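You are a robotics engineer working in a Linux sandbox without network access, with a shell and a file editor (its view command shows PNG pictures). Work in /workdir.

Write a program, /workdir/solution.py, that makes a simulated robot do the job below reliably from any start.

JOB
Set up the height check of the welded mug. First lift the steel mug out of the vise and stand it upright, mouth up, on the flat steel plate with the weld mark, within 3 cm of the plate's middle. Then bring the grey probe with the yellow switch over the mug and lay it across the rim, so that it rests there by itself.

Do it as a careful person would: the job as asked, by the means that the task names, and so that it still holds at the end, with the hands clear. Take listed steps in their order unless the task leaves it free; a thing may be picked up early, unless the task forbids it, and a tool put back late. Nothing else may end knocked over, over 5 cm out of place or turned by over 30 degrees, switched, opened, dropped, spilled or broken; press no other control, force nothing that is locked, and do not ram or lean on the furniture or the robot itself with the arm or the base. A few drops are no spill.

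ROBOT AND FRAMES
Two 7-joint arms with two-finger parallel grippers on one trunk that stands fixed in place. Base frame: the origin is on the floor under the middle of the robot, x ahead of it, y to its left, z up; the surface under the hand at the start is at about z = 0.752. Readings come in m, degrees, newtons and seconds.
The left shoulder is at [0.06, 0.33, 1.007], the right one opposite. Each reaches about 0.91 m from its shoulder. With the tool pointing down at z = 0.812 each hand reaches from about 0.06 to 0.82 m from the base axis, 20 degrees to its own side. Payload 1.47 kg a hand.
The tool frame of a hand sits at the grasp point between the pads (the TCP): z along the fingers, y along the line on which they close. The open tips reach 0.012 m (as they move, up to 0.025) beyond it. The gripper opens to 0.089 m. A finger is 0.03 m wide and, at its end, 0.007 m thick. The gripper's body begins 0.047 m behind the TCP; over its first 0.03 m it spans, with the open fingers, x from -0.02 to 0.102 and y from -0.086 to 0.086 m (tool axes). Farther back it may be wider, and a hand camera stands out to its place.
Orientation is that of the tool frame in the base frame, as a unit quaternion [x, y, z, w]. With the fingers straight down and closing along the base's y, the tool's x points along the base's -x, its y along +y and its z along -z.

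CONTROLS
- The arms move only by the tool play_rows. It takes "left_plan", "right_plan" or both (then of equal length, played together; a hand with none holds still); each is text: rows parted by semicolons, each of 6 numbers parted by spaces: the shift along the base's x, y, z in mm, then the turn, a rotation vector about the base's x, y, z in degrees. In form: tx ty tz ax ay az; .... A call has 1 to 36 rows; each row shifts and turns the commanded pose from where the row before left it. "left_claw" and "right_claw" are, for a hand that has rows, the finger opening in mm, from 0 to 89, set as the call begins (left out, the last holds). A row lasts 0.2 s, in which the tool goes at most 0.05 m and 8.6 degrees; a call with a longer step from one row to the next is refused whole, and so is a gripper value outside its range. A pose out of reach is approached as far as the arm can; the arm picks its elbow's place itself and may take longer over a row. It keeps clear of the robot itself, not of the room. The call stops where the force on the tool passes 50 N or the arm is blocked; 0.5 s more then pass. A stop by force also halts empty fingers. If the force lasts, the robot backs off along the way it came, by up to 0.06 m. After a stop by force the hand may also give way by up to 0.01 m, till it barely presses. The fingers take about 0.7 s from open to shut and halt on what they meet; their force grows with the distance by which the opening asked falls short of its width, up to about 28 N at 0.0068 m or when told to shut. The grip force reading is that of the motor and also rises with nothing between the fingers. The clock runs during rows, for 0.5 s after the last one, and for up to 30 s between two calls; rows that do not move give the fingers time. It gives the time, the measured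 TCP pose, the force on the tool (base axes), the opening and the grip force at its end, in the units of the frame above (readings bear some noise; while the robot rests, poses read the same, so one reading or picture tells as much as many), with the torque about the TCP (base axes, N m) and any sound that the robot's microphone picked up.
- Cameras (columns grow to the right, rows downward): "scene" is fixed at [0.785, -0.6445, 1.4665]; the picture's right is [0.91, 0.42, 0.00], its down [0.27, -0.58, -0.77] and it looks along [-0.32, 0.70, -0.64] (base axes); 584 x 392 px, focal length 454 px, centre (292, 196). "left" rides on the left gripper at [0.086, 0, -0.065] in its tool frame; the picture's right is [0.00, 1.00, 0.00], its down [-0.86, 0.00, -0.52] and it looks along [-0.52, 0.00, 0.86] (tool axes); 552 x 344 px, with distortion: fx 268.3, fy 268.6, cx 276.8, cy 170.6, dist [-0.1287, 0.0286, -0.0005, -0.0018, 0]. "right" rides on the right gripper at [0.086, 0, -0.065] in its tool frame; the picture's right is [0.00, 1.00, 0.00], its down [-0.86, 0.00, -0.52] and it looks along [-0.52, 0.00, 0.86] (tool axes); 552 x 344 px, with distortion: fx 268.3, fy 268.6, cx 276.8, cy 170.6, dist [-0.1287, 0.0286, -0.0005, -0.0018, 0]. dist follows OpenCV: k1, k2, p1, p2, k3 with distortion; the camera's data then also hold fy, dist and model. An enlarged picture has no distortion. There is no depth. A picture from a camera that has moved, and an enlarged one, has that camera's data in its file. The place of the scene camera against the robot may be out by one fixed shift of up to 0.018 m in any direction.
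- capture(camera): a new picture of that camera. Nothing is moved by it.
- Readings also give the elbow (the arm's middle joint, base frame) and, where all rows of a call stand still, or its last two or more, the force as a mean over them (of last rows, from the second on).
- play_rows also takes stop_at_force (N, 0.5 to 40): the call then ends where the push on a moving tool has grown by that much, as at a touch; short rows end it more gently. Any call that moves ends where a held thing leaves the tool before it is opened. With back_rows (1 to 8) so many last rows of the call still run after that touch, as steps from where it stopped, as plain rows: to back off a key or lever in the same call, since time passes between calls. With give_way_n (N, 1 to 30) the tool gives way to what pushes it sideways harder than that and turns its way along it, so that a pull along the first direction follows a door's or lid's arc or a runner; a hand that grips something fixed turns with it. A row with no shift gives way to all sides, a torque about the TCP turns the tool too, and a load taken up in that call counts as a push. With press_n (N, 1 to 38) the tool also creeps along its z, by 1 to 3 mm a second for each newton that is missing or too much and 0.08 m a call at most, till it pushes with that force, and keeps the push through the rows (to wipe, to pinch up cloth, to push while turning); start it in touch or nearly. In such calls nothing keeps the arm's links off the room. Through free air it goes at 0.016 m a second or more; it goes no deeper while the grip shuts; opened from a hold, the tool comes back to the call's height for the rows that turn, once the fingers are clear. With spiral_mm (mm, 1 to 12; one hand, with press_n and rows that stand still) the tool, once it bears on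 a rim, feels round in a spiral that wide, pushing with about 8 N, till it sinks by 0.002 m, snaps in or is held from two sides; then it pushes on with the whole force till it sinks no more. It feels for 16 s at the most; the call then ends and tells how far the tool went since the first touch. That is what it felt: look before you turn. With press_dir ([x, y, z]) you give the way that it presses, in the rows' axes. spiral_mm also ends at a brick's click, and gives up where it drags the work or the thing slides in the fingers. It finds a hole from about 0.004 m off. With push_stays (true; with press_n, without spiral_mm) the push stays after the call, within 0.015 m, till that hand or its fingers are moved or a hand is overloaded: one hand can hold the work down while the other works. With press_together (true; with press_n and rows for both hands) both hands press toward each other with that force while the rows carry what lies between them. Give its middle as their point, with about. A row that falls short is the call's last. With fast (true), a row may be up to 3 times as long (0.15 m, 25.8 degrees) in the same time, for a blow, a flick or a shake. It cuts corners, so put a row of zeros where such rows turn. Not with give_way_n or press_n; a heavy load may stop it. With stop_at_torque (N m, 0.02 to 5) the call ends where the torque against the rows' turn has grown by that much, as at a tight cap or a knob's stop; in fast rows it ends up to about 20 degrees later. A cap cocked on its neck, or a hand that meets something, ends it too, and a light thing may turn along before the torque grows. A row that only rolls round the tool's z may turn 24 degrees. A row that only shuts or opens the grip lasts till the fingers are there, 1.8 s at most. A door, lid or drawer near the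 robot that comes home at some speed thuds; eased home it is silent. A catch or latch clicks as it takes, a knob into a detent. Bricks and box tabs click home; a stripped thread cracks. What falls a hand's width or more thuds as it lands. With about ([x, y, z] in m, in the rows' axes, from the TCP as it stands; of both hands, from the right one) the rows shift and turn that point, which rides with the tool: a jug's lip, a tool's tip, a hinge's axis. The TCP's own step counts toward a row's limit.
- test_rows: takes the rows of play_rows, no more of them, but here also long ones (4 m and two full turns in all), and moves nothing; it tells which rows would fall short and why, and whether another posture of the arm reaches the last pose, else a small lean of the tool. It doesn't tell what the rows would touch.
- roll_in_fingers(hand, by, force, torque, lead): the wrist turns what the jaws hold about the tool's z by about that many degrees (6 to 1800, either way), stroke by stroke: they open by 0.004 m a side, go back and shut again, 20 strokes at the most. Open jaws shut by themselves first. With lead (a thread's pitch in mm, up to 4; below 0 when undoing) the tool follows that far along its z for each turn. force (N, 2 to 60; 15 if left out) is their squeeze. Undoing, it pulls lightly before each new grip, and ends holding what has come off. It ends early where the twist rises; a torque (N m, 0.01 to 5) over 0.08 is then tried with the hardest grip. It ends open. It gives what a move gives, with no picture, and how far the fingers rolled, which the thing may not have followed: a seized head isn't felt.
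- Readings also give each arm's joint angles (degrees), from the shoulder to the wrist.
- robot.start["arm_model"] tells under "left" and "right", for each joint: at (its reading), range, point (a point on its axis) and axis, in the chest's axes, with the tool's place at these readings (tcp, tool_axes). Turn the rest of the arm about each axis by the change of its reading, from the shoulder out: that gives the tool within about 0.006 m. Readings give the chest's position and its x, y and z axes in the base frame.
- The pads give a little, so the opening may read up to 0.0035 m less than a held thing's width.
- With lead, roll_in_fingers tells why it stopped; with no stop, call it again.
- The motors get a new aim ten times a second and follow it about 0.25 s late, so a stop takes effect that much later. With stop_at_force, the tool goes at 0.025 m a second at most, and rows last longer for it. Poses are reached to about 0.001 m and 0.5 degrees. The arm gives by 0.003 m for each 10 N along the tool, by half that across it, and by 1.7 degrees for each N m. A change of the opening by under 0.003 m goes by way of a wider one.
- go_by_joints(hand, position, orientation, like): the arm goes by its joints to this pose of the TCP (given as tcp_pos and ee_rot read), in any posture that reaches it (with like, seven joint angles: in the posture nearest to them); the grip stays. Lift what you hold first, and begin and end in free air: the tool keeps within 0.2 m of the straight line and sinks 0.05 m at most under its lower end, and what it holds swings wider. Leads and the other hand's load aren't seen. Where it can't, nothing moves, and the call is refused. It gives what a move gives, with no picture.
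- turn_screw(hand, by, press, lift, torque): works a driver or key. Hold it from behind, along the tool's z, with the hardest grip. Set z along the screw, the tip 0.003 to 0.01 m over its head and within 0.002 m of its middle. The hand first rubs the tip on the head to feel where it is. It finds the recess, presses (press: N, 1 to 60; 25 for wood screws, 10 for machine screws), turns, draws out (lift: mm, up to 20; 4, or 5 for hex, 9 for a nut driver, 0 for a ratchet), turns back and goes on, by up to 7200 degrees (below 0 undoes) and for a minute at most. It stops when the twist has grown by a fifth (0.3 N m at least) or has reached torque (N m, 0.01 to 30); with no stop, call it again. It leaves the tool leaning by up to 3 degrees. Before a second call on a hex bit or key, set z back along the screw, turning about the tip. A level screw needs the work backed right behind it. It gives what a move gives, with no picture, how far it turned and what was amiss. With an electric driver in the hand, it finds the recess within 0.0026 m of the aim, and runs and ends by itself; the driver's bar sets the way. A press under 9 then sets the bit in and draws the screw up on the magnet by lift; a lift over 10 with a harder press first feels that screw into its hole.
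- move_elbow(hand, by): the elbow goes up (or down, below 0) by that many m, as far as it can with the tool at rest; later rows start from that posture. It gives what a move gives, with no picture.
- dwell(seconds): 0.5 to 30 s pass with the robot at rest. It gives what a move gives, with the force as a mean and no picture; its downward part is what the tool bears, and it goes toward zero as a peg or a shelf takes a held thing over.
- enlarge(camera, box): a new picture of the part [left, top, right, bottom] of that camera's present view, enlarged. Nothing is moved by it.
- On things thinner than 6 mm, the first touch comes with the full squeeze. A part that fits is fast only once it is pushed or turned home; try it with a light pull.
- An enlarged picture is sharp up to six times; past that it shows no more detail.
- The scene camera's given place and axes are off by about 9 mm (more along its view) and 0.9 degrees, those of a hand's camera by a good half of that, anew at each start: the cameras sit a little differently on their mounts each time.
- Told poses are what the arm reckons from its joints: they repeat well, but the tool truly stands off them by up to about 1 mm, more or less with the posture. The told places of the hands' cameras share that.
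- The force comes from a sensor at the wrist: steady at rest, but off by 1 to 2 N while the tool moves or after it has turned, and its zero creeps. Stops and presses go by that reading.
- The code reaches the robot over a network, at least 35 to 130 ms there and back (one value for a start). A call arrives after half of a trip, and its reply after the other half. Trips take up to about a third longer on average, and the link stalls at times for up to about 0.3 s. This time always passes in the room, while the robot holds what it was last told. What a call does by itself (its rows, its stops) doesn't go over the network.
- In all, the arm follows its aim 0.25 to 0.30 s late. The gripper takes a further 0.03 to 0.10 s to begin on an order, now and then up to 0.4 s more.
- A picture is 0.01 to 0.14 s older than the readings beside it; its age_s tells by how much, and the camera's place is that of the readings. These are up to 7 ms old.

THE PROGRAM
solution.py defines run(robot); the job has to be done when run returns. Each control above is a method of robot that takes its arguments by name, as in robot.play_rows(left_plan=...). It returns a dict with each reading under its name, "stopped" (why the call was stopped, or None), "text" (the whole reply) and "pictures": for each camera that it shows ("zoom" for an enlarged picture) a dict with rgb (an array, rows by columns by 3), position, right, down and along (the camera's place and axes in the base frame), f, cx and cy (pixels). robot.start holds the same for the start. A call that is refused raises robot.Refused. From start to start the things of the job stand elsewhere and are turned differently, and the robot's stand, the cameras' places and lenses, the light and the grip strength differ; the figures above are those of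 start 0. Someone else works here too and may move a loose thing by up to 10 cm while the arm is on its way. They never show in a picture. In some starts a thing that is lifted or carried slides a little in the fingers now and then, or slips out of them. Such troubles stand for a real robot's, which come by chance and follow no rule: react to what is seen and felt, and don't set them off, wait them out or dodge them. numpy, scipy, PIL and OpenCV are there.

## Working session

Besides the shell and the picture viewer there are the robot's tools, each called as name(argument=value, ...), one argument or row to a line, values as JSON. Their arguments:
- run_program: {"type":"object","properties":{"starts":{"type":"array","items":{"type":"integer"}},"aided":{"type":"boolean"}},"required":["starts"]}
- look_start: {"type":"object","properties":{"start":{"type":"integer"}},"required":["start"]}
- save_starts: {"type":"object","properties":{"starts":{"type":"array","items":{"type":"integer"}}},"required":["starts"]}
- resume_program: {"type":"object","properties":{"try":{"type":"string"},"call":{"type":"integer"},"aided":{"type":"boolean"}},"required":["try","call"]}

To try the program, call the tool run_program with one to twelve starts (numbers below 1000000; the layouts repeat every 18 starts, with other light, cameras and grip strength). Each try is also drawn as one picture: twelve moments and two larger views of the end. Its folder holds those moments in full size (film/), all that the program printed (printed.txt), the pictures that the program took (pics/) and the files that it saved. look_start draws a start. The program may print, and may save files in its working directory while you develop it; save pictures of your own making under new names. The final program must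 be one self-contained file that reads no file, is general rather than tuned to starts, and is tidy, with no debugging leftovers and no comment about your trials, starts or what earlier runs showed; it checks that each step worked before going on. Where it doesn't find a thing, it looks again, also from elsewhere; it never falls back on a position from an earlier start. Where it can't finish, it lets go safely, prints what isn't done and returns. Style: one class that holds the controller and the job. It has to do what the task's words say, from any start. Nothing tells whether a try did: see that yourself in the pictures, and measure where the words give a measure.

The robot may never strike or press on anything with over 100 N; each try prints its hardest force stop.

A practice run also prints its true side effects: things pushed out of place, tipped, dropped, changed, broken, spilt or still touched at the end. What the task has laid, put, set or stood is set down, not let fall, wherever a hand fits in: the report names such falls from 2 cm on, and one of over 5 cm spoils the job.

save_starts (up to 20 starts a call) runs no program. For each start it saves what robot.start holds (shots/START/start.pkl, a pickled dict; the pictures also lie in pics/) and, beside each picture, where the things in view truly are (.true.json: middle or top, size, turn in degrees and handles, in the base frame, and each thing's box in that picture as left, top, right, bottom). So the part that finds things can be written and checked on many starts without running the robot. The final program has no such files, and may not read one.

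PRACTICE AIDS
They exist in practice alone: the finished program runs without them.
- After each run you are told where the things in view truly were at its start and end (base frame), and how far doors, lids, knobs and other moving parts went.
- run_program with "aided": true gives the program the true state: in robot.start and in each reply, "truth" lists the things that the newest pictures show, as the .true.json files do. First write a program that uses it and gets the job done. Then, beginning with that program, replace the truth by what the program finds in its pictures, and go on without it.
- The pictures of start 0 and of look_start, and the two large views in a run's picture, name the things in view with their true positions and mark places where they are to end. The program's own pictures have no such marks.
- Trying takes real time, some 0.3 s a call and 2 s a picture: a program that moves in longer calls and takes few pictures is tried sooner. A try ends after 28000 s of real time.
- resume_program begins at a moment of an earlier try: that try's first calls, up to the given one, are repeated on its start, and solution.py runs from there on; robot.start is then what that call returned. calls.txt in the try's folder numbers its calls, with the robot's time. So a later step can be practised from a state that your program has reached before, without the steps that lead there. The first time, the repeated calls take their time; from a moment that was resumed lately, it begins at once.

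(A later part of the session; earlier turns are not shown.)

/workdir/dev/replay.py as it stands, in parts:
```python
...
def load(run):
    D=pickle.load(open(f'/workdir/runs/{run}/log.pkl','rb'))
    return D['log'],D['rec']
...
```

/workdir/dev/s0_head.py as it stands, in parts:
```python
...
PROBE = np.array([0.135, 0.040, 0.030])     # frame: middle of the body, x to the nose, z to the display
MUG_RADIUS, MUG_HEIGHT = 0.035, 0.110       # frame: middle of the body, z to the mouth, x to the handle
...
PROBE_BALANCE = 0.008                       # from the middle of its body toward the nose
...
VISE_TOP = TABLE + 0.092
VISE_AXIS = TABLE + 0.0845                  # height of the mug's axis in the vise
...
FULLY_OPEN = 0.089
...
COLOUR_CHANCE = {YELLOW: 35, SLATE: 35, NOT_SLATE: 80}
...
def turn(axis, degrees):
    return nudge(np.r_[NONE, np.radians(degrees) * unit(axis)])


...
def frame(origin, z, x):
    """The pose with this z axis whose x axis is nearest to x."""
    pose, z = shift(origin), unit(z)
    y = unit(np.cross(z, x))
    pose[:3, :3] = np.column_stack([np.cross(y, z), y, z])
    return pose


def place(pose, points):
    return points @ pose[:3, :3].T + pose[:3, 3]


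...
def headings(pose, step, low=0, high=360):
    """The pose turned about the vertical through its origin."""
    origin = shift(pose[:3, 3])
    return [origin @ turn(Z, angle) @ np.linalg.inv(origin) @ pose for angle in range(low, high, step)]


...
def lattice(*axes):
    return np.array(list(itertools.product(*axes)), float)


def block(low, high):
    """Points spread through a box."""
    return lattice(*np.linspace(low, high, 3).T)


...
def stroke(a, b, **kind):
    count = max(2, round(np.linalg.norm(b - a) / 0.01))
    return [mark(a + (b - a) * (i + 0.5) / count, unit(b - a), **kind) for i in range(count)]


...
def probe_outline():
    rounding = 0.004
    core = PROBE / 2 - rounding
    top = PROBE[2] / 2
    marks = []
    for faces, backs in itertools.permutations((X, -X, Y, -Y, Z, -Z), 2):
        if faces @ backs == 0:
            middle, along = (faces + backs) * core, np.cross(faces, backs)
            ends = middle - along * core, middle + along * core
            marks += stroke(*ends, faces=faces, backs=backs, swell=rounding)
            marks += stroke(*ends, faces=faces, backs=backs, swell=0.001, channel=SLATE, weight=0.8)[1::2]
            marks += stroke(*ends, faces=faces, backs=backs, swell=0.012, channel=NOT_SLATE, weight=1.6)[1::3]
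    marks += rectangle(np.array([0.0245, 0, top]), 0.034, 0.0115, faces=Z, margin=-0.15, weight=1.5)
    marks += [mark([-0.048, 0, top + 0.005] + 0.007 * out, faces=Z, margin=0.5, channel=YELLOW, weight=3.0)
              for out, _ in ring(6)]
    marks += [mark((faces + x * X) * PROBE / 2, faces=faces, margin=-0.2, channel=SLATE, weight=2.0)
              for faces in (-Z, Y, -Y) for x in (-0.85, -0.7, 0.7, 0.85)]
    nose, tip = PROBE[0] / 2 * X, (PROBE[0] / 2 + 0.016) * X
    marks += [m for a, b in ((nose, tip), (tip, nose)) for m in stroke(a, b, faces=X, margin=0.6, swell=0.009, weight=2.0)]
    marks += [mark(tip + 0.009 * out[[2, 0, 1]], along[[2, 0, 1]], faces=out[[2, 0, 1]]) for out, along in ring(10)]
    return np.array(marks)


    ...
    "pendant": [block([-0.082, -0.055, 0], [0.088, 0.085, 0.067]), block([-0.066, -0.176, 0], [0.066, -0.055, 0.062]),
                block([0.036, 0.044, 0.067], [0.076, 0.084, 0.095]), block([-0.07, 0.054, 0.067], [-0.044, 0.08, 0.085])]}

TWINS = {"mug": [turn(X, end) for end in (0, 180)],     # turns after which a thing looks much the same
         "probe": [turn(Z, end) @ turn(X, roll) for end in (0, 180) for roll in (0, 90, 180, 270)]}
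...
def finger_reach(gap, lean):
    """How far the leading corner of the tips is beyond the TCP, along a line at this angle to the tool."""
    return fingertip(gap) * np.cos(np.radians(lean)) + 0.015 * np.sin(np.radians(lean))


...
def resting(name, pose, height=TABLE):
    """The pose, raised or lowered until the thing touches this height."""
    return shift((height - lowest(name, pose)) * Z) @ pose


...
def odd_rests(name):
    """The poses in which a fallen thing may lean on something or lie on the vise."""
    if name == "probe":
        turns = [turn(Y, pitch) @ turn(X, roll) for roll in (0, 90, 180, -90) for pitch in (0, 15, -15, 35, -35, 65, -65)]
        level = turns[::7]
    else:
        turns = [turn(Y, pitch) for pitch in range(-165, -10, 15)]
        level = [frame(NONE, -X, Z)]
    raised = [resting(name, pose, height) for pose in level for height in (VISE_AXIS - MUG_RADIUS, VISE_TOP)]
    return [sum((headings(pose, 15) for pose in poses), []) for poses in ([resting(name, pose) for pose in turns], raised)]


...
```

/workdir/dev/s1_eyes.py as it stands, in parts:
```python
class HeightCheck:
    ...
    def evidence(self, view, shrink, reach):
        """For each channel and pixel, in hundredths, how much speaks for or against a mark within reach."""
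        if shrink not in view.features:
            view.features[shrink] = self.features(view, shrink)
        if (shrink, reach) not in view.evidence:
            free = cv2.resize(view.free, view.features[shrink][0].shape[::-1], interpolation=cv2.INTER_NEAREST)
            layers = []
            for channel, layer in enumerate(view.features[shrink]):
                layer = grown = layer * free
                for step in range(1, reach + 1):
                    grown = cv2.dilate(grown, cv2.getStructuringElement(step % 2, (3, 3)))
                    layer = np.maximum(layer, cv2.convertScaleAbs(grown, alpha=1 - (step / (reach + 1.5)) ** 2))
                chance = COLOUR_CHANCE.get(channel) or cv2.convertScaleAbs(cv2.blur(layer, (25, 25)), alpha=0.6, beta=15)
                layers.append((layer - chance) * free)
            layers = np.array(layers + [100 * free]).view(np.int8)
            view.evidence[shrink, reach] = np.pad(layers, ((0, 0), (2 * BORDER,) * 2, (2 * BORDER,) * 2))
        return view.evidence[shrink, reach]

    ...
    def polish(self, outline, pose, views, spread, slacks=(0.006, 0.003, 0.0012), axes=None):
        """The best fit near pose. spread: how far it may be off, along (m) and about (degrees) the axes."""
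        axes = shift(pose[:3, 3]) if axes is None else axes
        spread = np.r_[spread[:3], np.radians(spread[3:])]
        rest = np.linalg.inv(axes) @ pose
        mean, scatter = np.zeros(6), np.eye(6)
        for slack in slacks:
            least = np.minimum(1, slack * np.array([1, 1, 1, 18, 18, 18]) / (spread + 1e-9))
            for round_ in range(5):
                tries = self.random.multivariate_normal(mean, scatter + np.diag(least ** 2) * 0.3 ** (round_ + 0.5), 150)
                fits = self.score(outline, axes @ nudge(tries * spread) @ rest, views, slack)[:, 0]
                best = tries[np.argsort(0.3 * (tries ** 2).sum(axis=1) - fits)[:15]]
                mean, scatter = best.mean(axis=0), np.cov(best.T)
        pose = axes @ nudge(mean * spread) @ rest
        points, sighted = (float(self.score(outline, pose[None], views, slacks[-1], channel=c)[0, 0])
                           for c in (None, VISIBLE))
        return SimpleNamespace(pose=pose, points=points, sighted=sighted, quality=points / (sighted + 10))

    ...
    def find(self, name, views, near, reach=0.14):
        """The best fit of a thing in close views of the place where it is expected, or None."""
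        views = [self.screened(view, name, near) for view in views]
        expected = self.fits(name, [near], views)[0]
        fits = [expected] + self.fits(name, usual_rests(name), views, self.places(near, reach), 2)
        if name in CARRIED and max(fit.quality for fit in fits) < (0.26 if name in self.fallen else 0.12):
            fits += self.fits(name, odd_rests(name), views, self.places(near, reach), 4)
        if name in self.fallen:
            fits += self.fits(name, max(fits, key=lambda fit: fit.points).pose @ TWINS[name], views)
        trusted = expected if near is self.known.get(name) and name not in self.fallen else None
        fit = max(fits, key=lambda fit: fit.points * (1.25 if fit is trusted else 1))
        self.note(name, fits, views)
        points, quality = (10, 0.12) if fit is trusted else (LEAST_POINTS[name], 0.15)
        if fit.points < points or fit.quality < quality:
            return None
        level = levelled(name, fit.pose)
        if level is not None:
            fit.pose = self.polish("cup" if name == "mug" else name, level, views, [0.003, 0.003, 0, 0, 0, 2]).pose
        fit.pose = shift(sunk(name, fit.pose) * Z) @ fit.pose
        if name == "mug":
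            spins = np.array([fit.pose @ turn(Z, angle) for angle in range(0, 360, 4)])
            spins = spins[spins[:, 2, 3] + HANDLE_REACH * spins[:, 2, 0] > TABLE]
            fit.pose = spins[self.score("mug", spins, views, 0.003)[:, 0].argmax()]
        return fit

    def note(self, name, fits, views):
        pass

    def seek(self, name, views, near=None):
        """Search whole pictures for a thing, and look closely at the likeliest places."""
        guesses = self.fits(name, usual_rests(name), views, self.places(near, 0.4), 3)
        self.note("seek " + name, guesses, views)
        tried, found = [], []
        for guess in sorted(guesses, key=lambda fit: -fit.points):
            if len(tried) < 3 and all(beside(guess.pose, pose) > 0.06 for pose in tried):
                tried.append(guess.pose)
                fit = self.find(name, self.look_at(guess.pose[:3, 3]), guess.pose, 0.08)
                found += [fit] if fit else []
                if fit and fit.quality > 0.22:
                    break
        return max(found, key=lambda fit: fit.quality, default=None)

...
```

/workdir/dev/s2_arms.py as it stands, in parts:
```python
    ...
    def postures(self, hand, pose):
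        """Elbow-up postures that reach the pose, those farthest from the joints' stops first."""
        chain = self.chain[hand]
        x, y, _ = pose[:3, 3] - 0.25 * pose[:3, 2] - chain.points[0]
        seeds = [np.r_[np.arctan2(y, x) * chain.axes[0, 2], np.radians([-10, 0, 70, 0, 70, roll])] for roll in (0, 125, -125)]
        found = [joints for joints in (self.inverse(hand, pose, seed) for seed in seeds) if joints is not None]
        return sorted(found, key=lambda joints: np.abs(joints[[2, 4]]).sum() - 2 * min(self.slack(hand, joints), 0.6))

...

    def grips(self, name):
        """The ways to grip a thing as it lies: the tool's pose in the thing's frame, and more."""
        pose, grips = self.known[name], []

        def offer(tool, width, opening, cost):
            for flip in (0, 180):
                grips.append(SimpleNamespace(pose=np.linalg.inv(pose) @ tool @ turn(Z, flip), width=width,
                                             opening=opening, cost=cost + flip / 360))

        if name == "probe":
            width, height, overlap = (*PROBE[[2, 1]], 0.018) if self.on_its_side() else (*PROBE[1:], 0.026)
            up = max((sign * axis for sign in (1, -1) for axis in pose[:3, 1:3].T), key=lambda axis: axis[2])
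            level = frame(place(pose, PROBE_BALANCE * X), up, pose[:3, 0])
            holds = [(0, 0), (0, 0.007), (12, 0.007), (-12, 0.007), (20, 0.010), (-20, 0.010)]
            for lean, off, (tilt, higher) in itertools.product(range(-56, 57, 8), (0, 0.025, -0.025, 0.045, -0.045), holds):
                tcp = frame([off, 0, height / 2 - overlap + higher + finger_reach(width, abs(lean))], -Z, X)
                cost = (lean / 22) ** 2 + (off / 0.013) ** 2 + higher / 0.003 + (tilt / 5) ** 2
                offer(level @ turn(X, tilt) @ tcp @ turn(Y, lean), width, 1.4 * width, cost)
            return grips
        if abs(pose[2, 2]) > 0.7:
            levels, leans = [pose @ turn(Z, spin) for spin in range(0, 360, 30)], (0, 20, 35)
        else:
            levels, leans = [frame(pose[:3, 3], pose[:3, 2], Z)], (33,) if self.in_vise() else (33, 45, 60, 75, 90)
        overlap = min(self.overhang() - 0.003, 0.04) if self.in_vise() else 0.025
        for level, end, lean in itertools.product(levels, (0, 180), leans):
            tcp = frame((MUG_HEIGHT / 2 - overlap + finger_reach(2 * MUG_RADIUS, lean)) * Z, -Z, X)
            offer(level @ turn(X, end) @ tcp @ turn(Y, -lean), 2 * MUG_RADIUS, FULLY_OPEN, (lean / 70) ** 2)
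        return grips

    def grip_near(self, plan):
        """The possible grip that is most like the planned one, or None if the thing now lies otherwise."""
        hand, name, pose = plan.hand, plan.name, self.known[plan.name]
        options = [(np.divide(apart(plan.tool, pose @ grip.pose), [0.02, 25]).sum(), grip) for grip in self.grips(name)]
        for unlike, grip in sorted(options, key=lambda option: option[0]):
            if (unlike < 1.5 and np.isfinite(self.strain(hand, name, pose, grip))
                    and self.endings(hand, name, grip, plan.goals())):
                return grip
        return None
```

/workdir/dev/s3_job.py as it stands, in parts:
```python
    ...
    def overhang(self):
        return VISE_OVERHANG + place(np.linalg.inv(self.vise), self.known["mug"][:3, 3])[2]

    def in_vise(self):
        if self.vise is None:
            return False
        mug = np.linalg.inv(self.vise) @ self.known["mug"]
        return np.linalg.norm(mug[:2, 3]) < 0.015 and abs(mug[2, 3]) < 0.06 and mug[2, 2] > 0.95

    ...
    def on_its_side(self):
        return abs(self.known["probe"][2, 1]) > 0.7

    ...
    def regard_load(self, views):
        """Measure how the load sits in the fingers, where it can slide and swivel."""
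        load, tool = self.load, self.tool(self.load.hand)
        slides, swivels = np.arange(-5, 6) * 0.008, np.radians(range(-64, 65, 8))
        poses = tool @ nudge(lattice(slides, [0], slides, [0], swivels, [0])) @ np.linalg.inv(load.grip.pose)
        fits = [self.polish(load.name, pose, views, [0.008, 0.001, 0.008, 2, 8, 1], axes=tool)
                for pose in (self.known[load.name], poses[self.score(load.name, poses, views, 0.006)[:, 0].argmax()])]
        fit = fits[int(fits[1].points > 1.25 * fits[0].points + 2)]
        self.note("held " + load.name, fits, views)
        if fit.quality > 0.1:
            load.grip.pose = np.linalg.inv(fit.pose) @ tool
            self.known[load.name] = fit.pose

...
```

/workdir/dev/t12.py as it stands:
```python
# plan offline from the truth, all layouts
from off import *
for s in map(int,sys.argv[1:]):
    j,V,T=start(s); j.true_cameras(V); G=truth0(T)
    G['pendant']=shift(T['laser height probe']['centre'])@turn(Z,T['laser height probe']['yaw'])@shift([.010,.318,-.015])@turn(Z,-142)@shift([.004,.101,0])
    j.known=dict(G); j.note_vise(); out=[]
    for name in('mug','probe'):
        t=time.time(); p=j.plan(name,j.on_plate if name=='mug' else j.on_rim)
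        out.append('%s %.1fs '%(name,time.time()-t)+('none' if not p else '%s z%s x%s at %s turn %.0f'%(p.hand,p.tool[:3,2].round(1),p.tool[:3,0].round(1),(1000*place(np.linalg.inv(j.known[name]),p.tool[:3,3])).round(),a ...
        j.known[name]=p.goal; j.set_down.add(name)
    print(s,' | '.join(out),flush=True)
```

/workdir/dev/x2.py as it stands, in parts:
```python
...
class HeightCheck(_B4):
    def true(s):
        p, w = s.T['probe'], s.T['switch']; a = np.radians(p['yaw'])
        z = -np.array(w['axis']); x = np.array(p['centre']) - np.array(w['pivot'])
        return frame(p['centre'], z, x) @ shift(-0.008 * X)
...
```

```bash
cd /workdir; grep -v 'pendant\|plate\|mug' runs/023_start1/long.txt | head -60 | cut -c1-200
```

```text
[0 278s/0] LETGO
[8 278s/9] FIT probe 3 66/0.31@0 66/0.30@0 66/0.30@0 44/0.18@2 44/0.18@2 err [-1, 2, -5] tilt 174 171
[8 278s/9]    -> probe [-1, 2, 2]
[14 278s/17] PLAN probe ('right', 'z', [0.44, 0.17, -0.88], 'x', [0.6, 0.67, 0.43], [29.0, 44.0, -2.0, 80.0, -3.0, 28.0, -15.0], 'turn 57', 'at', [-17.0, -5.0, -24.0])
[15 287s/20] go_b left {} [0.3693, 0.3025, 1.1929] F [-2.4, -2.3, -6.3] gap 0.0561 q [-11, -46, -5, 128, 30, 82, 114] 
[16 290s/23] go_b right {} [0.7282, 0.0119, 1.032] F [0.4, 0.2, -0.1] gap 0.0888 q [28, 36, -1, 66, -3, 50, -16] 
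[17 292s/24] play right {} [0.7283, 0.0122, 0.8756] F [0.3, 0.2, 0.2] gap 0.0888 q [29, 44, -2, 80, -4, 28, -14] 
[20 292s/32] FIT probe 3 64/0.25@0 63/0.25@0 62/0.25@0 62/0.24@0 58/0.24@4 err [0, 0, -3] tilt 172 171
[20 292s/32]    -> probe [0, 0, 4]
[21 300s/36] play right {'right_claw': np.float64(56.0)} [0.7281, 0.0122, 0.8751] F [0.4, 0.2, -0.4] gap 0.0561 q [29, 44, -2, 80, -4, 28, -14] 
[22 301s/37] play right {} [0.7368, 0.0145, 0.8615] F [0.7, 0.4, 0.2] gap 0.0561 q [30, 46, -3, 79, -6, 25, -12] 
[25 301s/42] FIT probe 3 69/0.27@0 67/0.26@0 66/0.26@0 58/0.25@3 57/0.24@2 err [1, 0, -1] tilt 171 171
[25 301s/42]    -> probe [1, 0, 3]
[26 304s/44] play right {'right_claw': np.float64(56.0)} [0.7367, 0.0151, 0.8604] F [0.1, 0.2, -0.2] gap 0.0561 q [30, 46, -4, 79, -6, 25, -12] 
[27 305s/44] play right {} [0.7382, 0.0151, 0.8602] F [0.3, -0.1, -0.6] gap 0.0561 q [30, 47, -3, 77, -6, 28, -13] 
[28 308s/47] play right {'stop_at_force': 5} [0.7649, 0.0243, 0.8084] F [0.0, -0.2, -0.1] gap 0.0561 q [29, 58, -3, 65, -5, 28, -13] 
[29 309s/48] play right {'right_claw': 0} [0.7651, 0.0244, 0.8077] F [-0.2, -0.1, -0.1] gap 0.0429 q [29, 59, -3, 65, -5, 28, -13] 
[30 313s/52] play right {} [0.7653, 0.0242, 0.9548] F [0.1, 0.0, -2.0] gap 0.0429 q [28, 49, -2, 58, -5, 45, -15] 
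[33 313s/56] FIT held probe 3 73/0.31@0 72/0.31@0 err [2, 1, 0] tilt 167 171
[34 317s/60] play right {} [0.4829, -0.0592, 0.9548] F [0.3, 0.0, -1.4] gap 0.0429 q [55, -4, -12, 133, -58, 42, 64] 
[37 317s/64] FIT held probe 3 56/0.24@0 56/0.24@0 err [-2, -2, -2] tilt 171 170
[38 319s/67] play right {} [0.4953, -0.0524, 0.9552] F [0.3, 0.2, -1.6] gap 0.0429 q [55, 3, -12, 122, -42, 50, 51] 
[39 322s/69] play right {'stop_at_force': 3} [0.495, -0.0532, 0.9268] F [0.4, -0.1, -1.7] gap 0.0429 q [54, 5, -12, 124, -44, 47, 54] stopped in row 2 (right hand): the force on the tool changed by as
[42 322s/72] FIT held probe 3 52/0.25@0 52/0.26@1 err [1, 1, -1] tilt 174 167
[43 325s/76] play right {} [0.4864, -0.058, 0.9549] F [0.2, -0.1, -1.3] gap 0.0429 q [55, -1, -10, 129, -53, 47, 58] 
[46 325s/80] FIT held probe 3 56/0.24@0 55/0.24@0 err [1, -2, -4] tilt 174 166
[47 328s/83] play right {} [0.4909, -0.0539, 0.9553] F [0.0, -0.4, -1.3] gap 0.0429 q [54, 2, -11, 123, -42, 51, 50] 
[48 330s/86] play right {'stop_at_force': 3} [0.4908, -0.0537, 0.9192] F [-0.4, -0.4, 0.6] gap 0.0429 q [53, 5, -11, 125, -44, 47, 54] stopped in row 2 (right hand): the force on the tool changed by a
[51 330s/89] FIT held probe 3 48/0.24@0 48/0.24@0 err [0, 1, 2] tilt 178 167
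[52 332s/92] play right {'right_claw': np.float64(56.0)} [0.4909, -0.0536, 0.9192] F [-0.1, 0.2, -0.5] gap 0.0554 q [53, 5, -11, 125, -44, 47, 54] 
[53 334s/93] play right {} [0.451, -0.0332, 0.9858] F [-0.1, 0.3, -0.5] gap 0.0554 q [56, -2, -6, 122, -40, 58, 52] 
[56 334s/101] FIT probe 3 77/0.26@0 71/0.24@0 68/0.23@1 68/0.25@0 64/0.24@0 err [2, 0, 0] tilt 169 180
[56 334s/101]    -> probe [2, 0, 0]
[56 334s/102] LETGO
[57 342s/107] play right {} [0.451, -0.0331, 1.0322] F [0.1, 0.0, -0.1] gap 0.0554 q [56, -4, -6, 118, -37, 64, 48] 
[57 342s/107] END {'left': ([-1.0, -1.0, 0.0], [0.8, -0.3, 0.1]), 'right': ([-4.0, -6.0, 3.0], [-0.3, 0.0, 0.5]), 'scene': ([9.0, -1.0, 6.0], [0.7, 0.1, -0.3])}
```

```bash
cd /workdir/dev; python - <<'E'
import json,glob,pickle
zs=set()
for d in glob.glob('/workdir/shots/*'):
    for f in glob.glob(d+'/pics/*.true.json'):
        for t in json.load(open(f))['things']:
            if t['name'] in('weld test plate','steel mug','laser height probe'): zs.add((t['name'],t['centre'][2],tuple(t.get('size',[]))))
print(len(glob.glob('/workdir/shots/*')),sorted(zs))
E
awk 'length>120{print FILENAME": "FNR": "length}' s0_head.py s1_eyes.py s2_arms.py s3_job.py; python -m pyflakes --version; python -m pycodestyle --version
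```

```text
38 [('laser height probe', 0.767, (0.151, 0.04, 0.03)), ('steel mug', 0.856, (0.109, 0.07, 0.11)), ('weld test plate', 0.758, (0.14, 0.1, 0.012))]
s0_head.py: 197: 123
s0_head.py: 243: 122
s0_head.py: 309: 122
s0_head.py: 315: 123
s1_eyes.py: 268: 121
s1_eyes.py: 328: 121
s2_arms.py: 38: 126
s2_arms.py: 185: 124
python3.13: No module named pyflakes
python3.13: No module named pycodestyle
```

```bash
cd /workdir/dev; cp -r /workdir/dev /workdir/dev_bak2; python - <<'E'
def edit(p,*pairs):
    s=open(p).read()
    for a,b in pairs:
        assert s.count(a)==1,(p,a,s.count(a))
        s=s.replace(a,b)
    open(p,'w').write(s)
edit('s0_head.py',
('''    marks += [m for a, b in ((nose, tip), (tip, nose)) for m in stroke(a, b, faces=X, margin=0.6, swell=0.009, weight=2.0)]
''','''    for ends in ((nose, tip), (tip, nose)):
        marks += stroke(*ends, faces=X, margin=0.6, swell=0.009, weight=2.0)
'''),
('''                block([0.036, 0.044, 0.067], [0.076, 0.084, 0.095]), block([-0.07, 0.054, 0.067], [-0.044, 0.08, 0.085])]}
''','''                block([0.036, 0.044, 0.067], [0.076, 0.084, 0.095]),
                block([-0.070, 0.054, 0.067], [-0.044, 0.080, 0.085])]}
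'''),
('''        turns = [turn(Y, pitch) @ turn(X, roll) for roll in (0, 90, 180, -90) for pitch in (0, 15, -15, 35, -35, 65, -65)]
        level = turns[::7]
''','''        level = [turn(X, roll) for roll in (0, 90, 180, -90)]
        turns = [turn(Y, pitch) @ pose for pose in level for pitch in (0, 15, -15, 35, -35, 65, -65)]
'''),
('''    raised = [resting(name, pose, height) for pose in level for height in (VISE_AXIS - MUG_RADIUS, VISE_TOP)]
    return [sum((headings(pose, 15) for pose in poses), []) for poses in ([resting(name, pose) for pose in turns], raised)]
''','''    leaning = [resting(name, pose) for pose in turns]
    raised = [resting(name, pose, height) for pose in level for height in (VISE_AXIS - MUG_RADIUS, VISE_TOP)]
    return [[turned for pose in poses for turned in headings(pose, 15)] for poses in (leaning, raised)]
'''))
edit('s1_eyes.py',
('''                chance = COLOUR_CHANCE.get(channel) or cv2.convertScaleAbs(cv2.blur(layer, (25, 25)), alpha=0.6, beta=15)
''','''                chance = COLOUR_CHANCE.get(channel)
                if chance is None:
                    chance = cv2.convertScaleAbs(cv2.blur(layer, (25, 25)), alpha=0.6, beta=15)
'''),
('''                tries = self.random.multivariate_normal(mean, scatter + np.diag(least ** 2) * 0.3 ** (round_ + 0.5), 150)
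''','''                scatter += np.diag(least ** 2) * 0.3 ** (round_ + 0.5)
                tries = self.random.multivariate_normal(mean, scatter, 150)
'''),
('''        self.note(name, fits, views)
''','''        self.note(name, fits, views)  #DEV
'''),
('''        self.note("seek " + name, guesses, views)
''','''        self.note("seek " + name, guesses, views)  #DEV
'''),
('''    def note(self, name, fits, views):
        pass

''','''    def note(self, name, fits, views):  #DEV
        pass  #DEV
  #DEV
'''))
edit('s2_arms.py',
('''        seeds = [np.r_[np.arctan2(y, x) * chain.axes[0, 2], np.radians([-10, 0, 70, 0, 70, roll])] for roll in (0, 125, -125)]
''','''        swing = np.arctan2(y, x) * chain.axes[0, 2]
        seeds = [np.r_[swing, np.radians([-10, 0, 70, 0, 70, roll])] for roll in (0, 125, -125)]
'''))
edit('s3_job.py',
('''        self.note("held " + load.name, fits, views)
''','''        self.note("held " + load.name, fits, views)  #DEV
'''))
s=open('s2_arms.py').read()
a=s.index('    def grips(self, name):'); b=s.index('    def grip_near')
s=s[:a]+'''    def grips(self, name):
        """The ways to grip a thing as it lies: the tool's pose in the thing's frame, and more."""
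        back = np.linalg.inv(self.known[name])
        return [SimpleNamespace(pose=back @ tool @ turn(Z, flip), width=width, opening=min(1.4 * width, FULLY_OPEN),
                                cost=cost + flip / 360)
                for tool, width, cost in (self.probe_grips() if name == "probe" else self.mug_grips())
                for flip in (0, 180)]

    def probe_grips(self):
        """Tool poses across the probe from above, each with the width and the cost. For reach, the hand may lean."""
        pose = self.known["probe"]
        width, height, overlap = (*PROBE[[2, 1]], 0.018) if self.on_its_side() else (*PROBE[1:], 0.026)
        up = max((sign * axis for sign in (1, -1) for axis in pose[:3, 1:3].T), key=lambda axis: axis[2])
        level = frame(place(pose, PROBE_BALANCE * X), up, pose[:3, 0])
        for tilt, higher in ((0, 0), (0, 0.007), (12, 0.007), (-12, 0.007), (20, 0.010), (-20, 0.010)):
            for lean, off in lattice(range(-56, 57, 8), (0, 0.025, -0.025, 0.045, -0.045)):
                tcp = frame([off, 0, height / 2 - overlap + higher + finger_reach(width, abs(lean))], -Z, X)
                cost = (lean / 22) ** 2 + (off / 0.013) ** 2 + higher / 0.003 + (tilt / 5) ** 2
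                yield level @ turn(X, tilt) @ tcp @ turn(Y, lean), width, cost

    def mug_grips(self):
        """Tool poses across either end of the mug, each with the width and the cost."""
        pose, width = self.known["mug"], 2 * MUG_RADIUS
        if abs(pose[2, 2]) > 0.7:
            levels, leans = [pose @ turn(Z, spin) for spin in range(0, 360, 30)], (0, 20, 35)
        else:
            levels, leans = [frame(pose[:3, 3], pose[:3, 2], Z)], (33,) if self.in_vise() else (33, 45, 60, 75, 90)
        overlap = min(self.overhang() - 0.003, 0.04) if self.in_vise() else 0.025
        for level, end, lean in itertools.product(levels, (0, 180), leans):
            tcp = frame((MUG_HEIGHT / 2 - overlap + finger_reach(width, lean)) * Z, -Z, X)
            yield level @ turn(X, end) @ tcp @ turn(Y, -lean), width, (lean / 70) ** 2

'''+s[b:]
open('s2_arms.py','w').write(s)
E
cat > build.sh <<'E'
#!/bin/bash
# build.sh [dev]
cd /workdir/dev
if [ -n "$1" ]; then cat s0_head.py s1_eyes.py s2_arms.py s3_job.py tail.py "${@:2}" > ../solution.py
else cat s0_head.py s1_eyes.py s2_arms.py s3_job.py | grep -v '#DEV' > ../solution.py; fi
python -c "compile(open('/workdir/solution.py').read(),'s','exec')" && wc -l ../solution.py
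E
./build.sh; awk 'length>120{print FNR": "length}' ../solution.py; grep -n 'note\b\|note(' ../solution.py; python t12.py 0 1 2 3 4 5 6 7 8 9 10 11 12 13 14 15 16 17
python - <<'E'
import ast,re
s=open('/workdir/solution.py').read(); t=ast.parse(s)
names=[n.name for n in ast.walk(t) if isinstance(n,ast.FunctionDef)]+[x.id for n in t.body if isinstance(n,ast.Assign) for x in ast.walk(n.targets[0]) if isinstance(x,ast.Name)]
print([n for n in names if len(re.findall(r'\b'+n+r'\b',s))<2])
E
```

```text
1278 ../solution.py
0 mug 0.0s right z[ 0.8 -0.  -0.5] x[0.5 0.  0.8] at [ 0. -0. 62.] turn 92 | probe 0.6s left z[ 0.4  0.  -0.9] x[0.9 0.  0.4] at [ 8.  0. 17.] turn 45
1 mug 0.0s right z[ 0.8 -0.  -0.5] x[0.5 0.  0.8] at [ 0. -0. 62.] turn 101 | probe 0.6s left z[ 0.4  0.  -0.9] x[0.9 0.  0.4] at [ 8.  0. 17.] turn 0
2 mug 0.0s right z[ 0.8 -0.  -0.5] x[0.5 0.  0.8] at [ 0. -0. 62.] turn 108 | probe 0.6s left z[ 0.4  0.  -0.9] x[0.9 0.  0.4] at [ 8.  0. 17.] turn 0
3 mug 0.0s right z[ 0.8 -0.  -0.5] x[0.5 0.  0.8] at [ 0.  0. 62.] turn 101 | probe 0.6s left z[ 0.4  0.  -0.9] x[0.9 0.  0.4] at [ 8.  0. 17.] turn 0
4 mug 0.0s right z[ 0.8 -0.  -0.5] x[0.5 0.  0.8] at [ 0. -0. 62.] turn 101 | probe 0.6s left z[ 0.4  0.  -0.9] x[0.9 0.  0.4] at [ 8.  0. 17.] turn 0
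5 mug 0.0s left z[ 0.6  0.6 -0.5] x[0.4 0.4 0.8] at [-0. -0. 62.] turn 92 | probe 0.7s left z[ 0.  0. -1.] x[0.7 0.7 0. ] at [ 8.  0. 13.] turn 0
6 mug 0.0s right z[ 0.8 -0.  -0.5] x[0.5 0.  0.8] at [ 0.  0. 62.] turn 90 | probe 0.7s left z[ 0.4  0.  -0.9] x[0.9 0.  0.4] at [ 8.  0. 17.] turn 45
7 mug 0.1s right z[ 0.8 -0.  -0.5] x[0.5 0.  0.8] at [ 0.  0. 62.] turn 90 | probe 0.9s left z[ 0.3  0.  -1. ] x[1.  0.  0.3] at [ 8.  0. 16.] turn 45
8 mug 0.0s right z[ 0.8 -0.  -0.5] x[0.5 0.  0.8] at [ 0.  0. 62.] turn 92 | probe 0.8s left z[ 0.4  0.  -0.9] x[0.9 0.  0.4] at [ 8.  0. 17.] turn 15
9 mug 0.1s left z[ 0.8 -0.  -0.5] x[0.5 0.  0.8] at [ 0. -0. 62.] turn 92 | probe 0.9s left z[ 0.1  0.  -1. ] x[1.  0.  0.1] at [ 8.  0. 15.] turn 0
10 mug 0.0s right z[ 0.8 -0.  -0.5] x[0.5 0.  0.8] at [ 0. -0. 62.] turn 101 | probe 0.6s left z[ 0.4  0.  -0.9] x[0.9 0.  0.4] at [ 8.  0. 17.] turn 0
11 mug 0.0s right z[ 0.8 -0.  -0.5] x[0.5 0.  0.8] at [ 0. -0. 62.] turn 108 | probe 0.5s left z[ 0.4  0.  -0.9] x[0.9 0.  0.4] at [ 8.  0. 17.] turn 0
12 mug 0.0s right z[ 0.8 -0.  -0.5] x[0.5 0.  0.8] at [ 0. -0. 62.] turn 92 | probe 0.6s left z[ 0.4  0.  -0.9] x[0.9 0.  0.4] at [ 8.  0. 17.] turn 45
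13 mug 0.0s right z[ 0.8 -0.  -0.5] x[0.5 0.  0.8] at [ 0. -0. 62.] turn 90 | probe 0.6s left z[ 0.4  0.  -0.9] x[0.9 0.  0.4] at [ 8.  0. 17.] turn 45
14 mug 0.1s right z[ 0.8 -0.  -0.5] x[0.5 0.  0.8] at [ 0.  0. 62.] turn 101 | probe 0.7s left z[ 0.3  0.  -1. ] x[1.  0.  0.3] at [ 8.  0. 16.] turn 45
15 mug 0.0s right z[ 0.8 -0.  -0.5] x[0.5 0.  0.8] at [ 0. -0. 62.] turn 92 | probe 0.6s left z[ 0.4  0.  -0.9] x[0.9 0.  0.4] at [ 8.  0. 17.] turn 0
16 mug 0.1s right z[ 0.8 -0.  -0.5] x[0.5 0.  0.8] at [ 0. -0. 62.] turn 116 | probe 0.6s left z[ 0.4  0.  -0.9] x[0.9 0.  0.4] at [ 8.  0. 17.] turn 30
17 mug 0.0s right z[ 0.8 -0.  -0.5] x[0.5 0.  0.8] at [ 0. -0. 62.] turn 108 | probe 0.6s left z[ 0.4  0.  -0.9] x[0.9 0.  0.4] at [ 8.  0. 17.] turn 45
['__init__']
```

run_program(
  starts=[108,109,110,111,112,113,114,115,116],
)

```text
start 108: the program ran to its end; ended at 124 s after 96 calls; force stops 0; side effects: none; picture: runs/024_start108/film.png
truly, at the start (base frame, m): steel mug middle [0.786, -0.089, 0.856], turned 90.0 degrees; weld test plate middle [0.474, -0.21, 0.758], turned 41.0 degrees; laser height probe middle [0.746, 0.07, 0.767], turned 0.0 degrees; clear spatter guard middle [0.722, -0.319, 0.787], turned -96.0 degrees
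truly, at the end (base frame, m): steel mug middle [0.49, -0.2, 0.819], turned 32.0 degrees; weld test plate middle [0.474, -0.21, 0.758], turned 41.0 degrees; laser height probe middle [0.475, -0.211, 0.889], turned -44.0 degrees; probe switch middle [0.435, -0.173, 0.911], turned to 0.0 degrees (shut 0.0, open 60.0); clear spatter guard middle [0.722, -0.319, 0.787], turned -96.0 degrees; vise jaw middle [0.795, -0.155, 0.822], slid to 0.0 (shut -0.07, open 0.036); machine vise middle [0.795, -0.149, 0.798], turned -90.0 degrees; vise screw middle [0.795, -0.333, 0.821], turned to 0.0 degrees (shut 0.0, open 360.0)
truly, parts that move: vise jaw slides from -70 (shut) to 36 (open) mm: 0 at the start, 0 to 0 on the way, 0 at the end; probe switch turns from 0 (shut) to 60 (open) degrees: 0 at the start, 0 to 0 on the way, 0 at the end; vise screw turns from 0 (shut) to 360 (open) degrees: 0 at the start, 0 to 0 on the way, 0 at the end; pendant stop button slides from 0 (shut) to 6 (open) mm: 0 at the start, 0 to 0 on the way, 0 at the end; pendant enabling button slides from 0 (shut) to 3 (open) mm: -0 at the start, -0 to -0 on the way, -0 at the end; RUN key slides from 0 (shut) to 2 (open) mm: -0 at the start, -0 to -0 on the way, -0 at the end; pendant mode switch turns from 0 (shut) to 60 (open) degrees: 0 at the start, 0 to 0 on the way, 0 at the end; SPEED key slides from 0 (shut) to 2 (open) mm: -0 at the start, -0 to -0 on the way, -0 at the end
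The mug stands on the plate and the probe lies across its rim.

start 109: the program ran to its end; ended at 293 s after 254 calls; force stops 0; side effects: none; picture: runs/024_start109/film.png
truly, at the start (base frame, m): steel mug middle [0.786, -0.089, 0.856], turned 90.0 degrees; weld test plate middle [0.514, -0.061, 0.758], turned -65.0 degrees; laser height probe middle [0.745, 0.07, 0.767], turned 0.0 degrees; clear spatter guard middle [0.722, -0.319, 0.787], turned -96.0 degrees; probe switch middle [0.69, 0.07, 0.789], turned to 0.0 degrees (shut 0.0, open 60.0); vise jaw middle [0.795, -0.155, 0.822], slid to 0.0 (shut -0.07, open 0.036)
truly, at the end (base frame, m): steel mug middle [0.527, -0.075, 0.819], turned -46.0 degrees; weld test plate middle [0.514, -0.061, 0.758], turned -65.0 degrees; laser height probe middle [0.514, -0.059, 0.889], turned 0.0 degrees; probe switch middle [0.459, -0.059, 0.911], turned to 0.0 degrees (shut 0.0, open 60.0); vise jaw middle [0.795, -0.155, 0.822], slid to 0.0 (shut -0.07, open 0.036); machine vise middle [0.795, -0.149, 0.798], turned -90.0 degrees; clear spatter guard middle [0.722, -0.319, 0.787], turned -96.0 degrees; vise screw middle [0.795, -0.333, 0.821], turned to 0.0 degrees (shut 0.0, open 360.0)
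truly, parts that move: probe switch turns from 0 (shut) to 60 (open) degrees: 0 at the start, 0 to 0 on the way, 0 at the end; vise jaw slides from -70 (shut) to 36 (open) mm: 0 at the start, 0 to 0 on the way, 0 at the end; vise screw turns from 0 (shut) to 360 (open) degrees: 0 at the start, 0 to 0 on the way, 0 at the end; pendant stop button slides from 0 (shut) to 6 (open) mm: 0 at the start, 0 to 0 on the way, 0 at the end; pendant enabling button slides from 0 (shut) to 3 (open) mm: -0 at the start, -0 to -0 on the way, -0 at the end; RUN key slides from 0 (shut) to 2 (open) mm: -0 at the start, -0 to -0 on the way, -0 at the end; pendant mode switch turns from 0 (shut) to 60 (open) degrees: 0 at the start, 0 to 0 on the way, 0 at the end; SPEED key slides from 0 (shut) to 2 (open) mm: -0 at the start, -0 to -0 on the way, -0 at the end
Setback: the probe slipped out of the fingers.
Setback: the probe slipped out of the fingers.
Setback: the probe has moved away from the hand.
Setback: the probe slipped out of the fingers.
The mug stands on the plate and the probe lies across its rim.

start 110: the program ran to its end; ended at 119 s after 95 calls; force stops 0; side effects: none; picture: runs/024_start110/film.png
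truly, at the start (base frame, m): steel mug middle [0.786, -0.089, 0.856], turned 90.0 degrees; weld test plate middle [0.516, 0.005, 0.758], turned 57.0 degrees; laser height probe middle [0.746, 0.07, 0.767], turned 0.0 degrees
truly, at the end (base frame, m): steel mug middle [0.53, -0.007, 0.819], turned -45.0 degrees; weld test plate middle [0.516, 0.005, 0.758], turned 57.0 degrees; laser height probe middle [0.517, 0.006, 0.889], turned -1.0 degrees; probe switch middle [0.461, 0.006, 0.911], turned to 0.0 degrees (shut 0.0, open 60.0); vise jaw middle [0.795, -0.155, 0.822], slid to 0.0 (shut -0.07, open 0.036); machine vise middle [0.795, -0.149, 0.798], turned -90.0 degrees; pendant enabling button middle [0.755, 0.245, 0.796], slid to -0.0 (shut 0.0, open 0.003); pendant stop button middle [0.81, 0.221, 0.836], slid to 0.0 (shut 0.0, open 0.006)
truly, parts that move: vise jaw slides from -70 (shut) to 36 (open) mm: 0 at the start, 0 to 0 on the way, 0 at the end; probe switch turns from 0 (shut) to 60 (open) degrees: 0 at the start, 0 to 0 on the way, 0 at the end; vise screw turns from 0 (shut) to 360 (open) degrees: 0 at the start, 0 to 0 on the way, 0 at the end; pendant stop button slides from 0 (shut) to 6 (open) mm: 0 at the start, 0 to 0 on the way, 0 at the end; pendant enabling button slides from 0 (shut) to 3 (open) mm: -0 at the start, -0 to -0 on the way, -0 at the end; RUN key slides from 0 (shut) to 2 (open) mm: -0 at the start, -0 to -0 on the way, -0 at the end; pendant mode switch turns from 0 (shut) to 60 (open) degrees: 0 at the start, 0 to 0 on the way, 0 at the end; SPEED key slides from 0 (shut) to 2 (open) mm: -0 at the start, -0 to -0 on the way, -0 at the end
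The mug stands on the plate and the probe lies across its rim.

start 111: the program ran to its end; ended at 125 s after 98 calls; force stops 0; side effects: none; picture: runs/024_start111/film.png
truly, at the start (base frame, m): steel mug middle [0.786, -0.139, 0.856], turned 90.0 degrees; weld test plate middle [0.537, -0.081, 0.758], turned 131.0 degrees; laser height probe middle [0.745, 0.02, 0.767], turned 0.0 degrees; probe switch middle [0.69, 0.02, 0.789], turned to 0.0 degrees (shut 0.0, open 60.0)
truly, at the end (base frame, m): steel mug middle [0.551, -0.094, 0.819], turned -45.0 degrees; weld test plate middle [0.537, -0.081, 0.758], turned 131.0 degrees; laser height probe middle [0.538, -0.081, 0.889], turned 0.0 degrees; probe switch middle [0.483, -0.08, 0.911], turned to 0.0 degrees (shut 0.0, open 60.0); vise jaw middle [0.795, -0.205, 0.822], slid to 0.0 (shut -0.07, open 0.036); machine vise middle [0.795, -0.199, 0.798], turned -90.0 degrees; clear spatter guard middle [0.722, -0.369, 0.787], turned -96.0 degrees; pendant enabling button middle [0.755, 0.195, 0.796], slid to -0.0 (shut 0.0, open 0.003); pendant stop button middle [0.81, 0.171, 0.836], slid to 0.0 (shut 0.0, open 0.006)
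truly, parts that move: probe switch turns from 0 (shut) to 60 (open) degrees: 0 at the start, 0 to 0 on the way, 0 at the end; vise jaw slides from -70 (shut) to 36 (open) mm: 0 at the start, 0 to 0 on the way, 0 at the end; vise screw turns from 0 (shut) to 360 (open) degrees: 0 at the start, 0 to 0 on the way, 0 at the end; pendant stop button slides from 0 (shut) to 6 (open) mm: 0 at the start, 0 to 0 on the way, 0 at the end; pendant enabling button slides from 0 (shut) to 3 (open) mm: -0 at the start, -0 to -0 on the way, -0 at the end; RUN key slides from 0 (shut) to 2 (open) mm: -0 at the start, -0 to -0 on the way, -0 at the end; pendant mode switch turns from 0 (shut) to 60 (open) degrees: 0 at the start, 0 to 0 on the way, 0 at the end; SPEED key slides from 0 (shut) to 2 (open) mm: -0 at the start, -0 to -0 on the way, -0 at the end
The mug stands on the plate and the probe lies across its rim.

start 112: the program ran to its end; ended at 121 s after 95 calls; force stops 0; side effects: none; picture: runs/024_start112/film.png
truly, at the start (base frame, m): steel mug middle [0.786, -0.089, 0.856], turned 90.0 degrees; weld test plate middle [0.482, 0.003, 0.758], turned 13.0 degrees; laser height probe middle [0.746, 0.07, 0.767], turned 0.0 degrees
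truly, at the end (base frame, m): steel mug middle [0.499, -0.008, 0.819], turned -31.0 degrees; weld test plate middle [0.482, 0.003, 0.758], turned 13.0 degrees; laser height probe middle [0.484, 0.002, 0.889], turned 0.0 degrees; probe switch middle [0.428, 0.002, 0.911], turned to 0.0 degrees (shut 0.0, open 60.0); vise jaw middle [0.795, -0.155, 0.822], slid to 0.0 (shut -0.07, open 0.036); machine vise middle [0.795, -0.149, 0.798], turned -90.0 degrees; pendant enabling button middle [0.755, 0.245, 0.796], slid to -0.0 (shut 0.0, open 0.003)
truly, parts that move: vise jaw slides from -70 (shut) to 36 (open) mm: 0 at the start, 0 to 0 on the way, 0 at the end; probe switch turns from 0 (shut) to 60 (open) degrees: 0 at the start, 0 to 0 on the way, 0 at the end; vise screw turns from 0 (shut) to 360 (open) degrees: 0 at the start, 0 to 0 on the way, 0 at the end; pendant stop button slides from 0 (shut) to 6 (open) mm: 0 at the start, 0 to 0 on the way, 0 at the end; pendant enabling button slides from 0 (shut) to 3 (open) mm: -0 at the start, -0 to -0 on the way, -0 at the end; RUN key slides from 0 (shut) to 2 (open) mm: -0 at the start, -0 to -0 on the way, -0 at the end; pendant mode switch turns from 0 (shut) to 60 (open) degrees: 0 at the start, 0 to 0 on the way, 0 at the end; SPEED key slides from 0 (shut) to 2 (open) mm: -0 at the start, -0 to -0 on the way, -0 at the end
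The mug stands on the plate and the probe lies across its rim.

start 113: the program ran to its end; ended at 104 s after 91 calls; force stops 0; side effects: none; picture: runs/024_start113/film.png
truly, at the start (base frame, m): steel mug middle [0.654, 0.529, 0.856], turned 135.0 degrees; weld test plate middle [0.479, 0.247, 0.758], turned -45.0 degrees; laser height probe middle [0.513, 0.612, 0.767], turned 45.0 degrees; probe switch middle [0.474, 0.573, 0.789], turned to 0.0 degrees (shut 0.0, open 60.0); pendant stop button middle [0.452, 0.765, 0.836], slid to 0.0 (shut 0.0, open 0.006); pendant enabling button middle [0.395, 0.742, 0.796], slid to -0.0 (shut 0.0, open 0.003); vise jaw middle [0.707, 0.488, 0.822], slid to 0.0 (shut -0.07, open 0.036); RUN key middle [0.321, 0.794, 0.812], slid to -0.0 (shut 0.0, open 0.002); machine vise middle [0.703, 0.492, 0.798], turned -45.0 degrees; HOLD key middle [0.293, 0.797, 0.812], slid to -0.0 (shut 0.0, open 0.002)
truly, at the end (base frame, m): steel mug middle [0.484, 0.267, 0.819], turned 74.0 degrees; weld test plate middle [0.479, 0.247, 0.758], turned -45.0 degrees; laser height probe middle [0.486, 0.251, 0.889], turned 45.0 degrees; probe switch middle [0.447, 0.211, 0.911], turned to 0.0 degrees (shut 0.0, open 60.0); clear spatter guard middle [0.771, 0.321, 0.787], turned -51.0 degrees; vise jaw middle [0.707, 0.488, 0.822], slid to 0.0 (shut -0.07, open 0.036); machine vise middle [0.703, 0.492, 0.798], turned -45.0 degrees; vise screw middle [0.833, 0.363, 0.821], turned to 0.0 degrees (shut 0.0, open 360.0)
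truly, parts that move: probe switch turns from 0 (shut) to 60 (open) degrees: 0 at the start, 0 to 0 on the way, 0 at the end; pendant stop button slides from 0 (shut) to 6 (open) mm: 0 at the start, 0 to 0 on the way, 0 at the end; pendant enabling button slides from 0 (shut) to 3 (open) mm: -0 at the start, -0 to -0 on the way, -0 at the end; vise jaw slides from -70 (shut) to 36 (open) mm: 0 at the start, 0 to 0 on the way, 0 at the end; RUN key slides from 0 (shut) to 2 (open) mm: -0 at the start, -0 to -0 on the way, -0 at the end; HOLD key slides from 0 (shut) to 2 (open) mm: -0 at the start, -0 to -0 on the way, -0 at the end; vise screw turns from 0 (shut) to 360 (open) degrees: 0 at the start, 0 to 0 on the way, 0 at the end; pendant mode switch turns from 0 (shut) to 60 (open) degrees: 0 at the start, 0 to 0 on the way, 0 at the end
The mug stands on the plate and the probe lies across its rim.

start 114: the program ran to its end; ended at 128 s after 106 calls; force stops 0; side effects: none; picture: runs/024_start114/film.png
truly, at the start (base frame, m): steel mug middle [0.786, -0.139, 0.856], turned 90.0 degrees; weld test plate middle [0.47, -0.276, 0.758], turned -103.0 degrees; laser height probe middle [0.746, 0.02, 0.767], turned 0.0 degrees
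truly, at the end (base frame, m): steel mug middle [0.489, -0.272, 0.819], turned 14.0 degrees; weld test plate middle [0.47, -0.276, 0.758], turned -103.0 degrees; laser height probe middle [0.471, -0.278, 0.889], turned -45.0 degrees; probe switch middle [0.431, -0.239, 0.911], turned to 0.0 degrees (shut 0.0, open 60.0); clear spatter guard middle [0.722, -0.369, 0.787], turned -96.0 degrees; vise jaw middle [0.795, -0.205, 0.822], slid to 0.0 (shut -0.07, open 0.036); vise screw middle [0.795, -0.383, 0.821], turned to 0.0 degrees (shut 0.0, open 360.0); machine vise middle [0.795, -0.199, 0.798], turned -90.0 degrees
truly, parts that move: vise jaw slides from -70 (shut) to 36 (open) mm: 0 at the start, 0 to 0 on the way, 0 at the end; probe switch turns from 0 (shut) to 60 (open) degrees: 0 at the start, 0 to 0 on the way, 0 at the end; vise screw turns from 0 (shut) to 360 (open) degrees: 0 at the start, 0 to 0 on the way, 0 at the end; pendant stop button slides from 0 (shut) to 6 (open) mm: 0 at the start, 0 to 0 on the way, 0 at the end; pendant enabling button slides from 0 (shut) to 3 (open) mm: -0 at the start, -0 to -0 on the way, -0 at the end; RUN key slides from 0 (shut) to 2 (open) mm: -0 at the start, -0 to -0 on the way, -0 at the end; pendant mode switch turns from 0 (shut) to 60 (open) degrees: 0 at the start, 0 to 0 on the way, 0 at the end; SPEED key slides from 0 (shut) to 2 (open) mm: -0 at the start, -0 to -0 on the way, -0 at the end
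The mug stands on the plate and the probe lies across its rim.

start 115: the program ran to its end; ended at 131 s after 93 calls; force stops 0; side effects: none; picture: runs/024_start115/film.png
truly, at the start (base frame, m): steel mug middle [0.686, 0.011, 0.856], turned 90.0 degrees; weld test plate middle [0.45, -0.216, 0.758], turned 155.0 degrees; laser height probe middle [0.646, 0.17, 0.767], turned 0.0 degrees; probe switch middle [0.59, 0.17, 0.789], turned to 0.0 degrees (shut 0.0, open 60.0); clear spatter guard middle [0.622, -0.219, 0.787], turned -96.0 degrees
truly, at the end (base frame, m): steel mug middle [0.467, -0.215, 0.819], turned 1.0 degrees; weld test plate middle [0.45, -0.216, 0.758], turned 155.0 degrees; laser height probe middle [0.448, -0.218, 0.889], turned -44.0 degrees; probe switch middle [0.408, -0.179, 0.911], turned to 0.0 degrees (shut 0.0, open 60.0); clear spatter guard middle [0.622, -0.219, 0.787], turned -96.0 degrees; vise screw middle [0.695, -0.233, 0.821], turned to 0.0 degrees (shut 0.0, open 360.0); vise jaw middle [0.695, -0.055, 0.822], slid to 0.0 (shut -0.07, open 0.036); machine vise middle [0.695, -0.049, 0.798], turned -90.0 degrees
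truly, parts that move: probe switch turns from 0 (shut) to 60 (open) degrees: 0 at the start, 0 to 0 on the way, 0 at the end; vise jaw slides from -70 (shut) to 36 (open) mm: 0 at the start, 0 to 0 on the way, 0 at the end; vise screw turns from 0 (shut) to 360 (open) degrees: 0 at the start, 0 to 0 on the way, 0 at the end; pendant stop button slides from 0 (shut) to 6 (open) mm: 0 at the start, 0 to 0 on the way, 0 at the end; pendant enabling button slides from 0 (shut) to 3 (open) mm: -0 at the start, -0 to -0 on the way, -0 at the end; RUN key slides from 0 (shut) to 2 (open) mm: -0 at the start, -0 to -0 on the way, -0 at the end; pendant mode switch turns from 0 (shut) to 60 (open) degrees: 0 at the start, 0 to 0 on the way, 0 at the end; SPEED key slides from 0 (shut) to 2 (open) mm: -0 at the start, -0 to -0 on the way, -0 at the end
The mug stands on the plate and the probe lies across its rim.

start 116: the program ran to its end; ended at 116 s after 93 calls; force stops 0; side effects: none; picture: runs/024_start116/film.png
truly, at the start (base frame, m): steel mug middle [0.736, -0.139, 0.856], turned 90.0 degrees; weld test plate middle [0.481, -0.149, 0.758], turned 161.0 degrees; laser height probe middle [0.696, 0.02, 0.767], turned 0.0 degrees; probe switch middle [0.64, 0.02, 0.789], turned to 0.0 degrees (shut 0.0, open 60.0); clear spatter guard middle [0.672, -0.369, 0.787], turned -96.0 degrees; vise jaw middle [0.745, -0.205, 0.822], slid to 0.0 (shut -0.07, open 0.036)
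truly, at the end (base frame, m): steel mug middle [0.502, -0.153, 0.819], turned -15.0 degrees; weld test plate middle [0.481, -0.149, 0.758], turned 161.0 degrees; laser height probe middle [0.483, -0.15, 0.889], turned -14.0 degrees; probe switch middle [0.429, -0.137, 0.911], turned to 0.0 degrees (shut 0.0, open 60.0); vise jaw middle [0.745, -0.205, 0.822], slid to 0.0 (shut -0.07, open 0.036); machine vise middle [0.745, -0.199, 0.798], turned -90.0 degrees; clear spatter guard middle [0.672, -0.369, 0.787], turned -96.0 degrees; vise screw middle [0.745, -0.383, 0.821], turned to 0.0 degrees (shut 0.0, open 360.0)
truly, parts that move: probe switch turns from 0 (shut) to 60 (open) degrees: 0 at the start, 0 to 0 on the way, 0 at the end; vise jaw slides from -70 (shut) to 36 (open) mm: 0 at the start, 0 to 0 on the way, 0 at the end; vise screw turns from 0 (shut) to 360 (open) degrees: 0 at the start, 0 to 0 on the way, 0 at the end; pendant stop button slides from 0 (shut) to 6 (open) mm: 0 at the start, 0 to 0 on the way, 0 at the end; pendant enabling button slides from 0 (shut) to 3 (open) mm: -0 at the start, -0 to -0 on the way, -0 at the end; RUN key slides from 0 (shut) to 2 (open) mm: -0 at the start, -0 to -0 on the way, -0 at the end; pendant mode switch turns from 0 (shut) to 60 (open) degrees: 0 at the start, 0 to 0 on the way, 0 at the end; SPEED key slides from 0 (shut) to 2 (open) mm: -0 at the start, -0 to -0 on the way, -0 at the end
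The mug stands on the plate and the probe lies across its rim.
```

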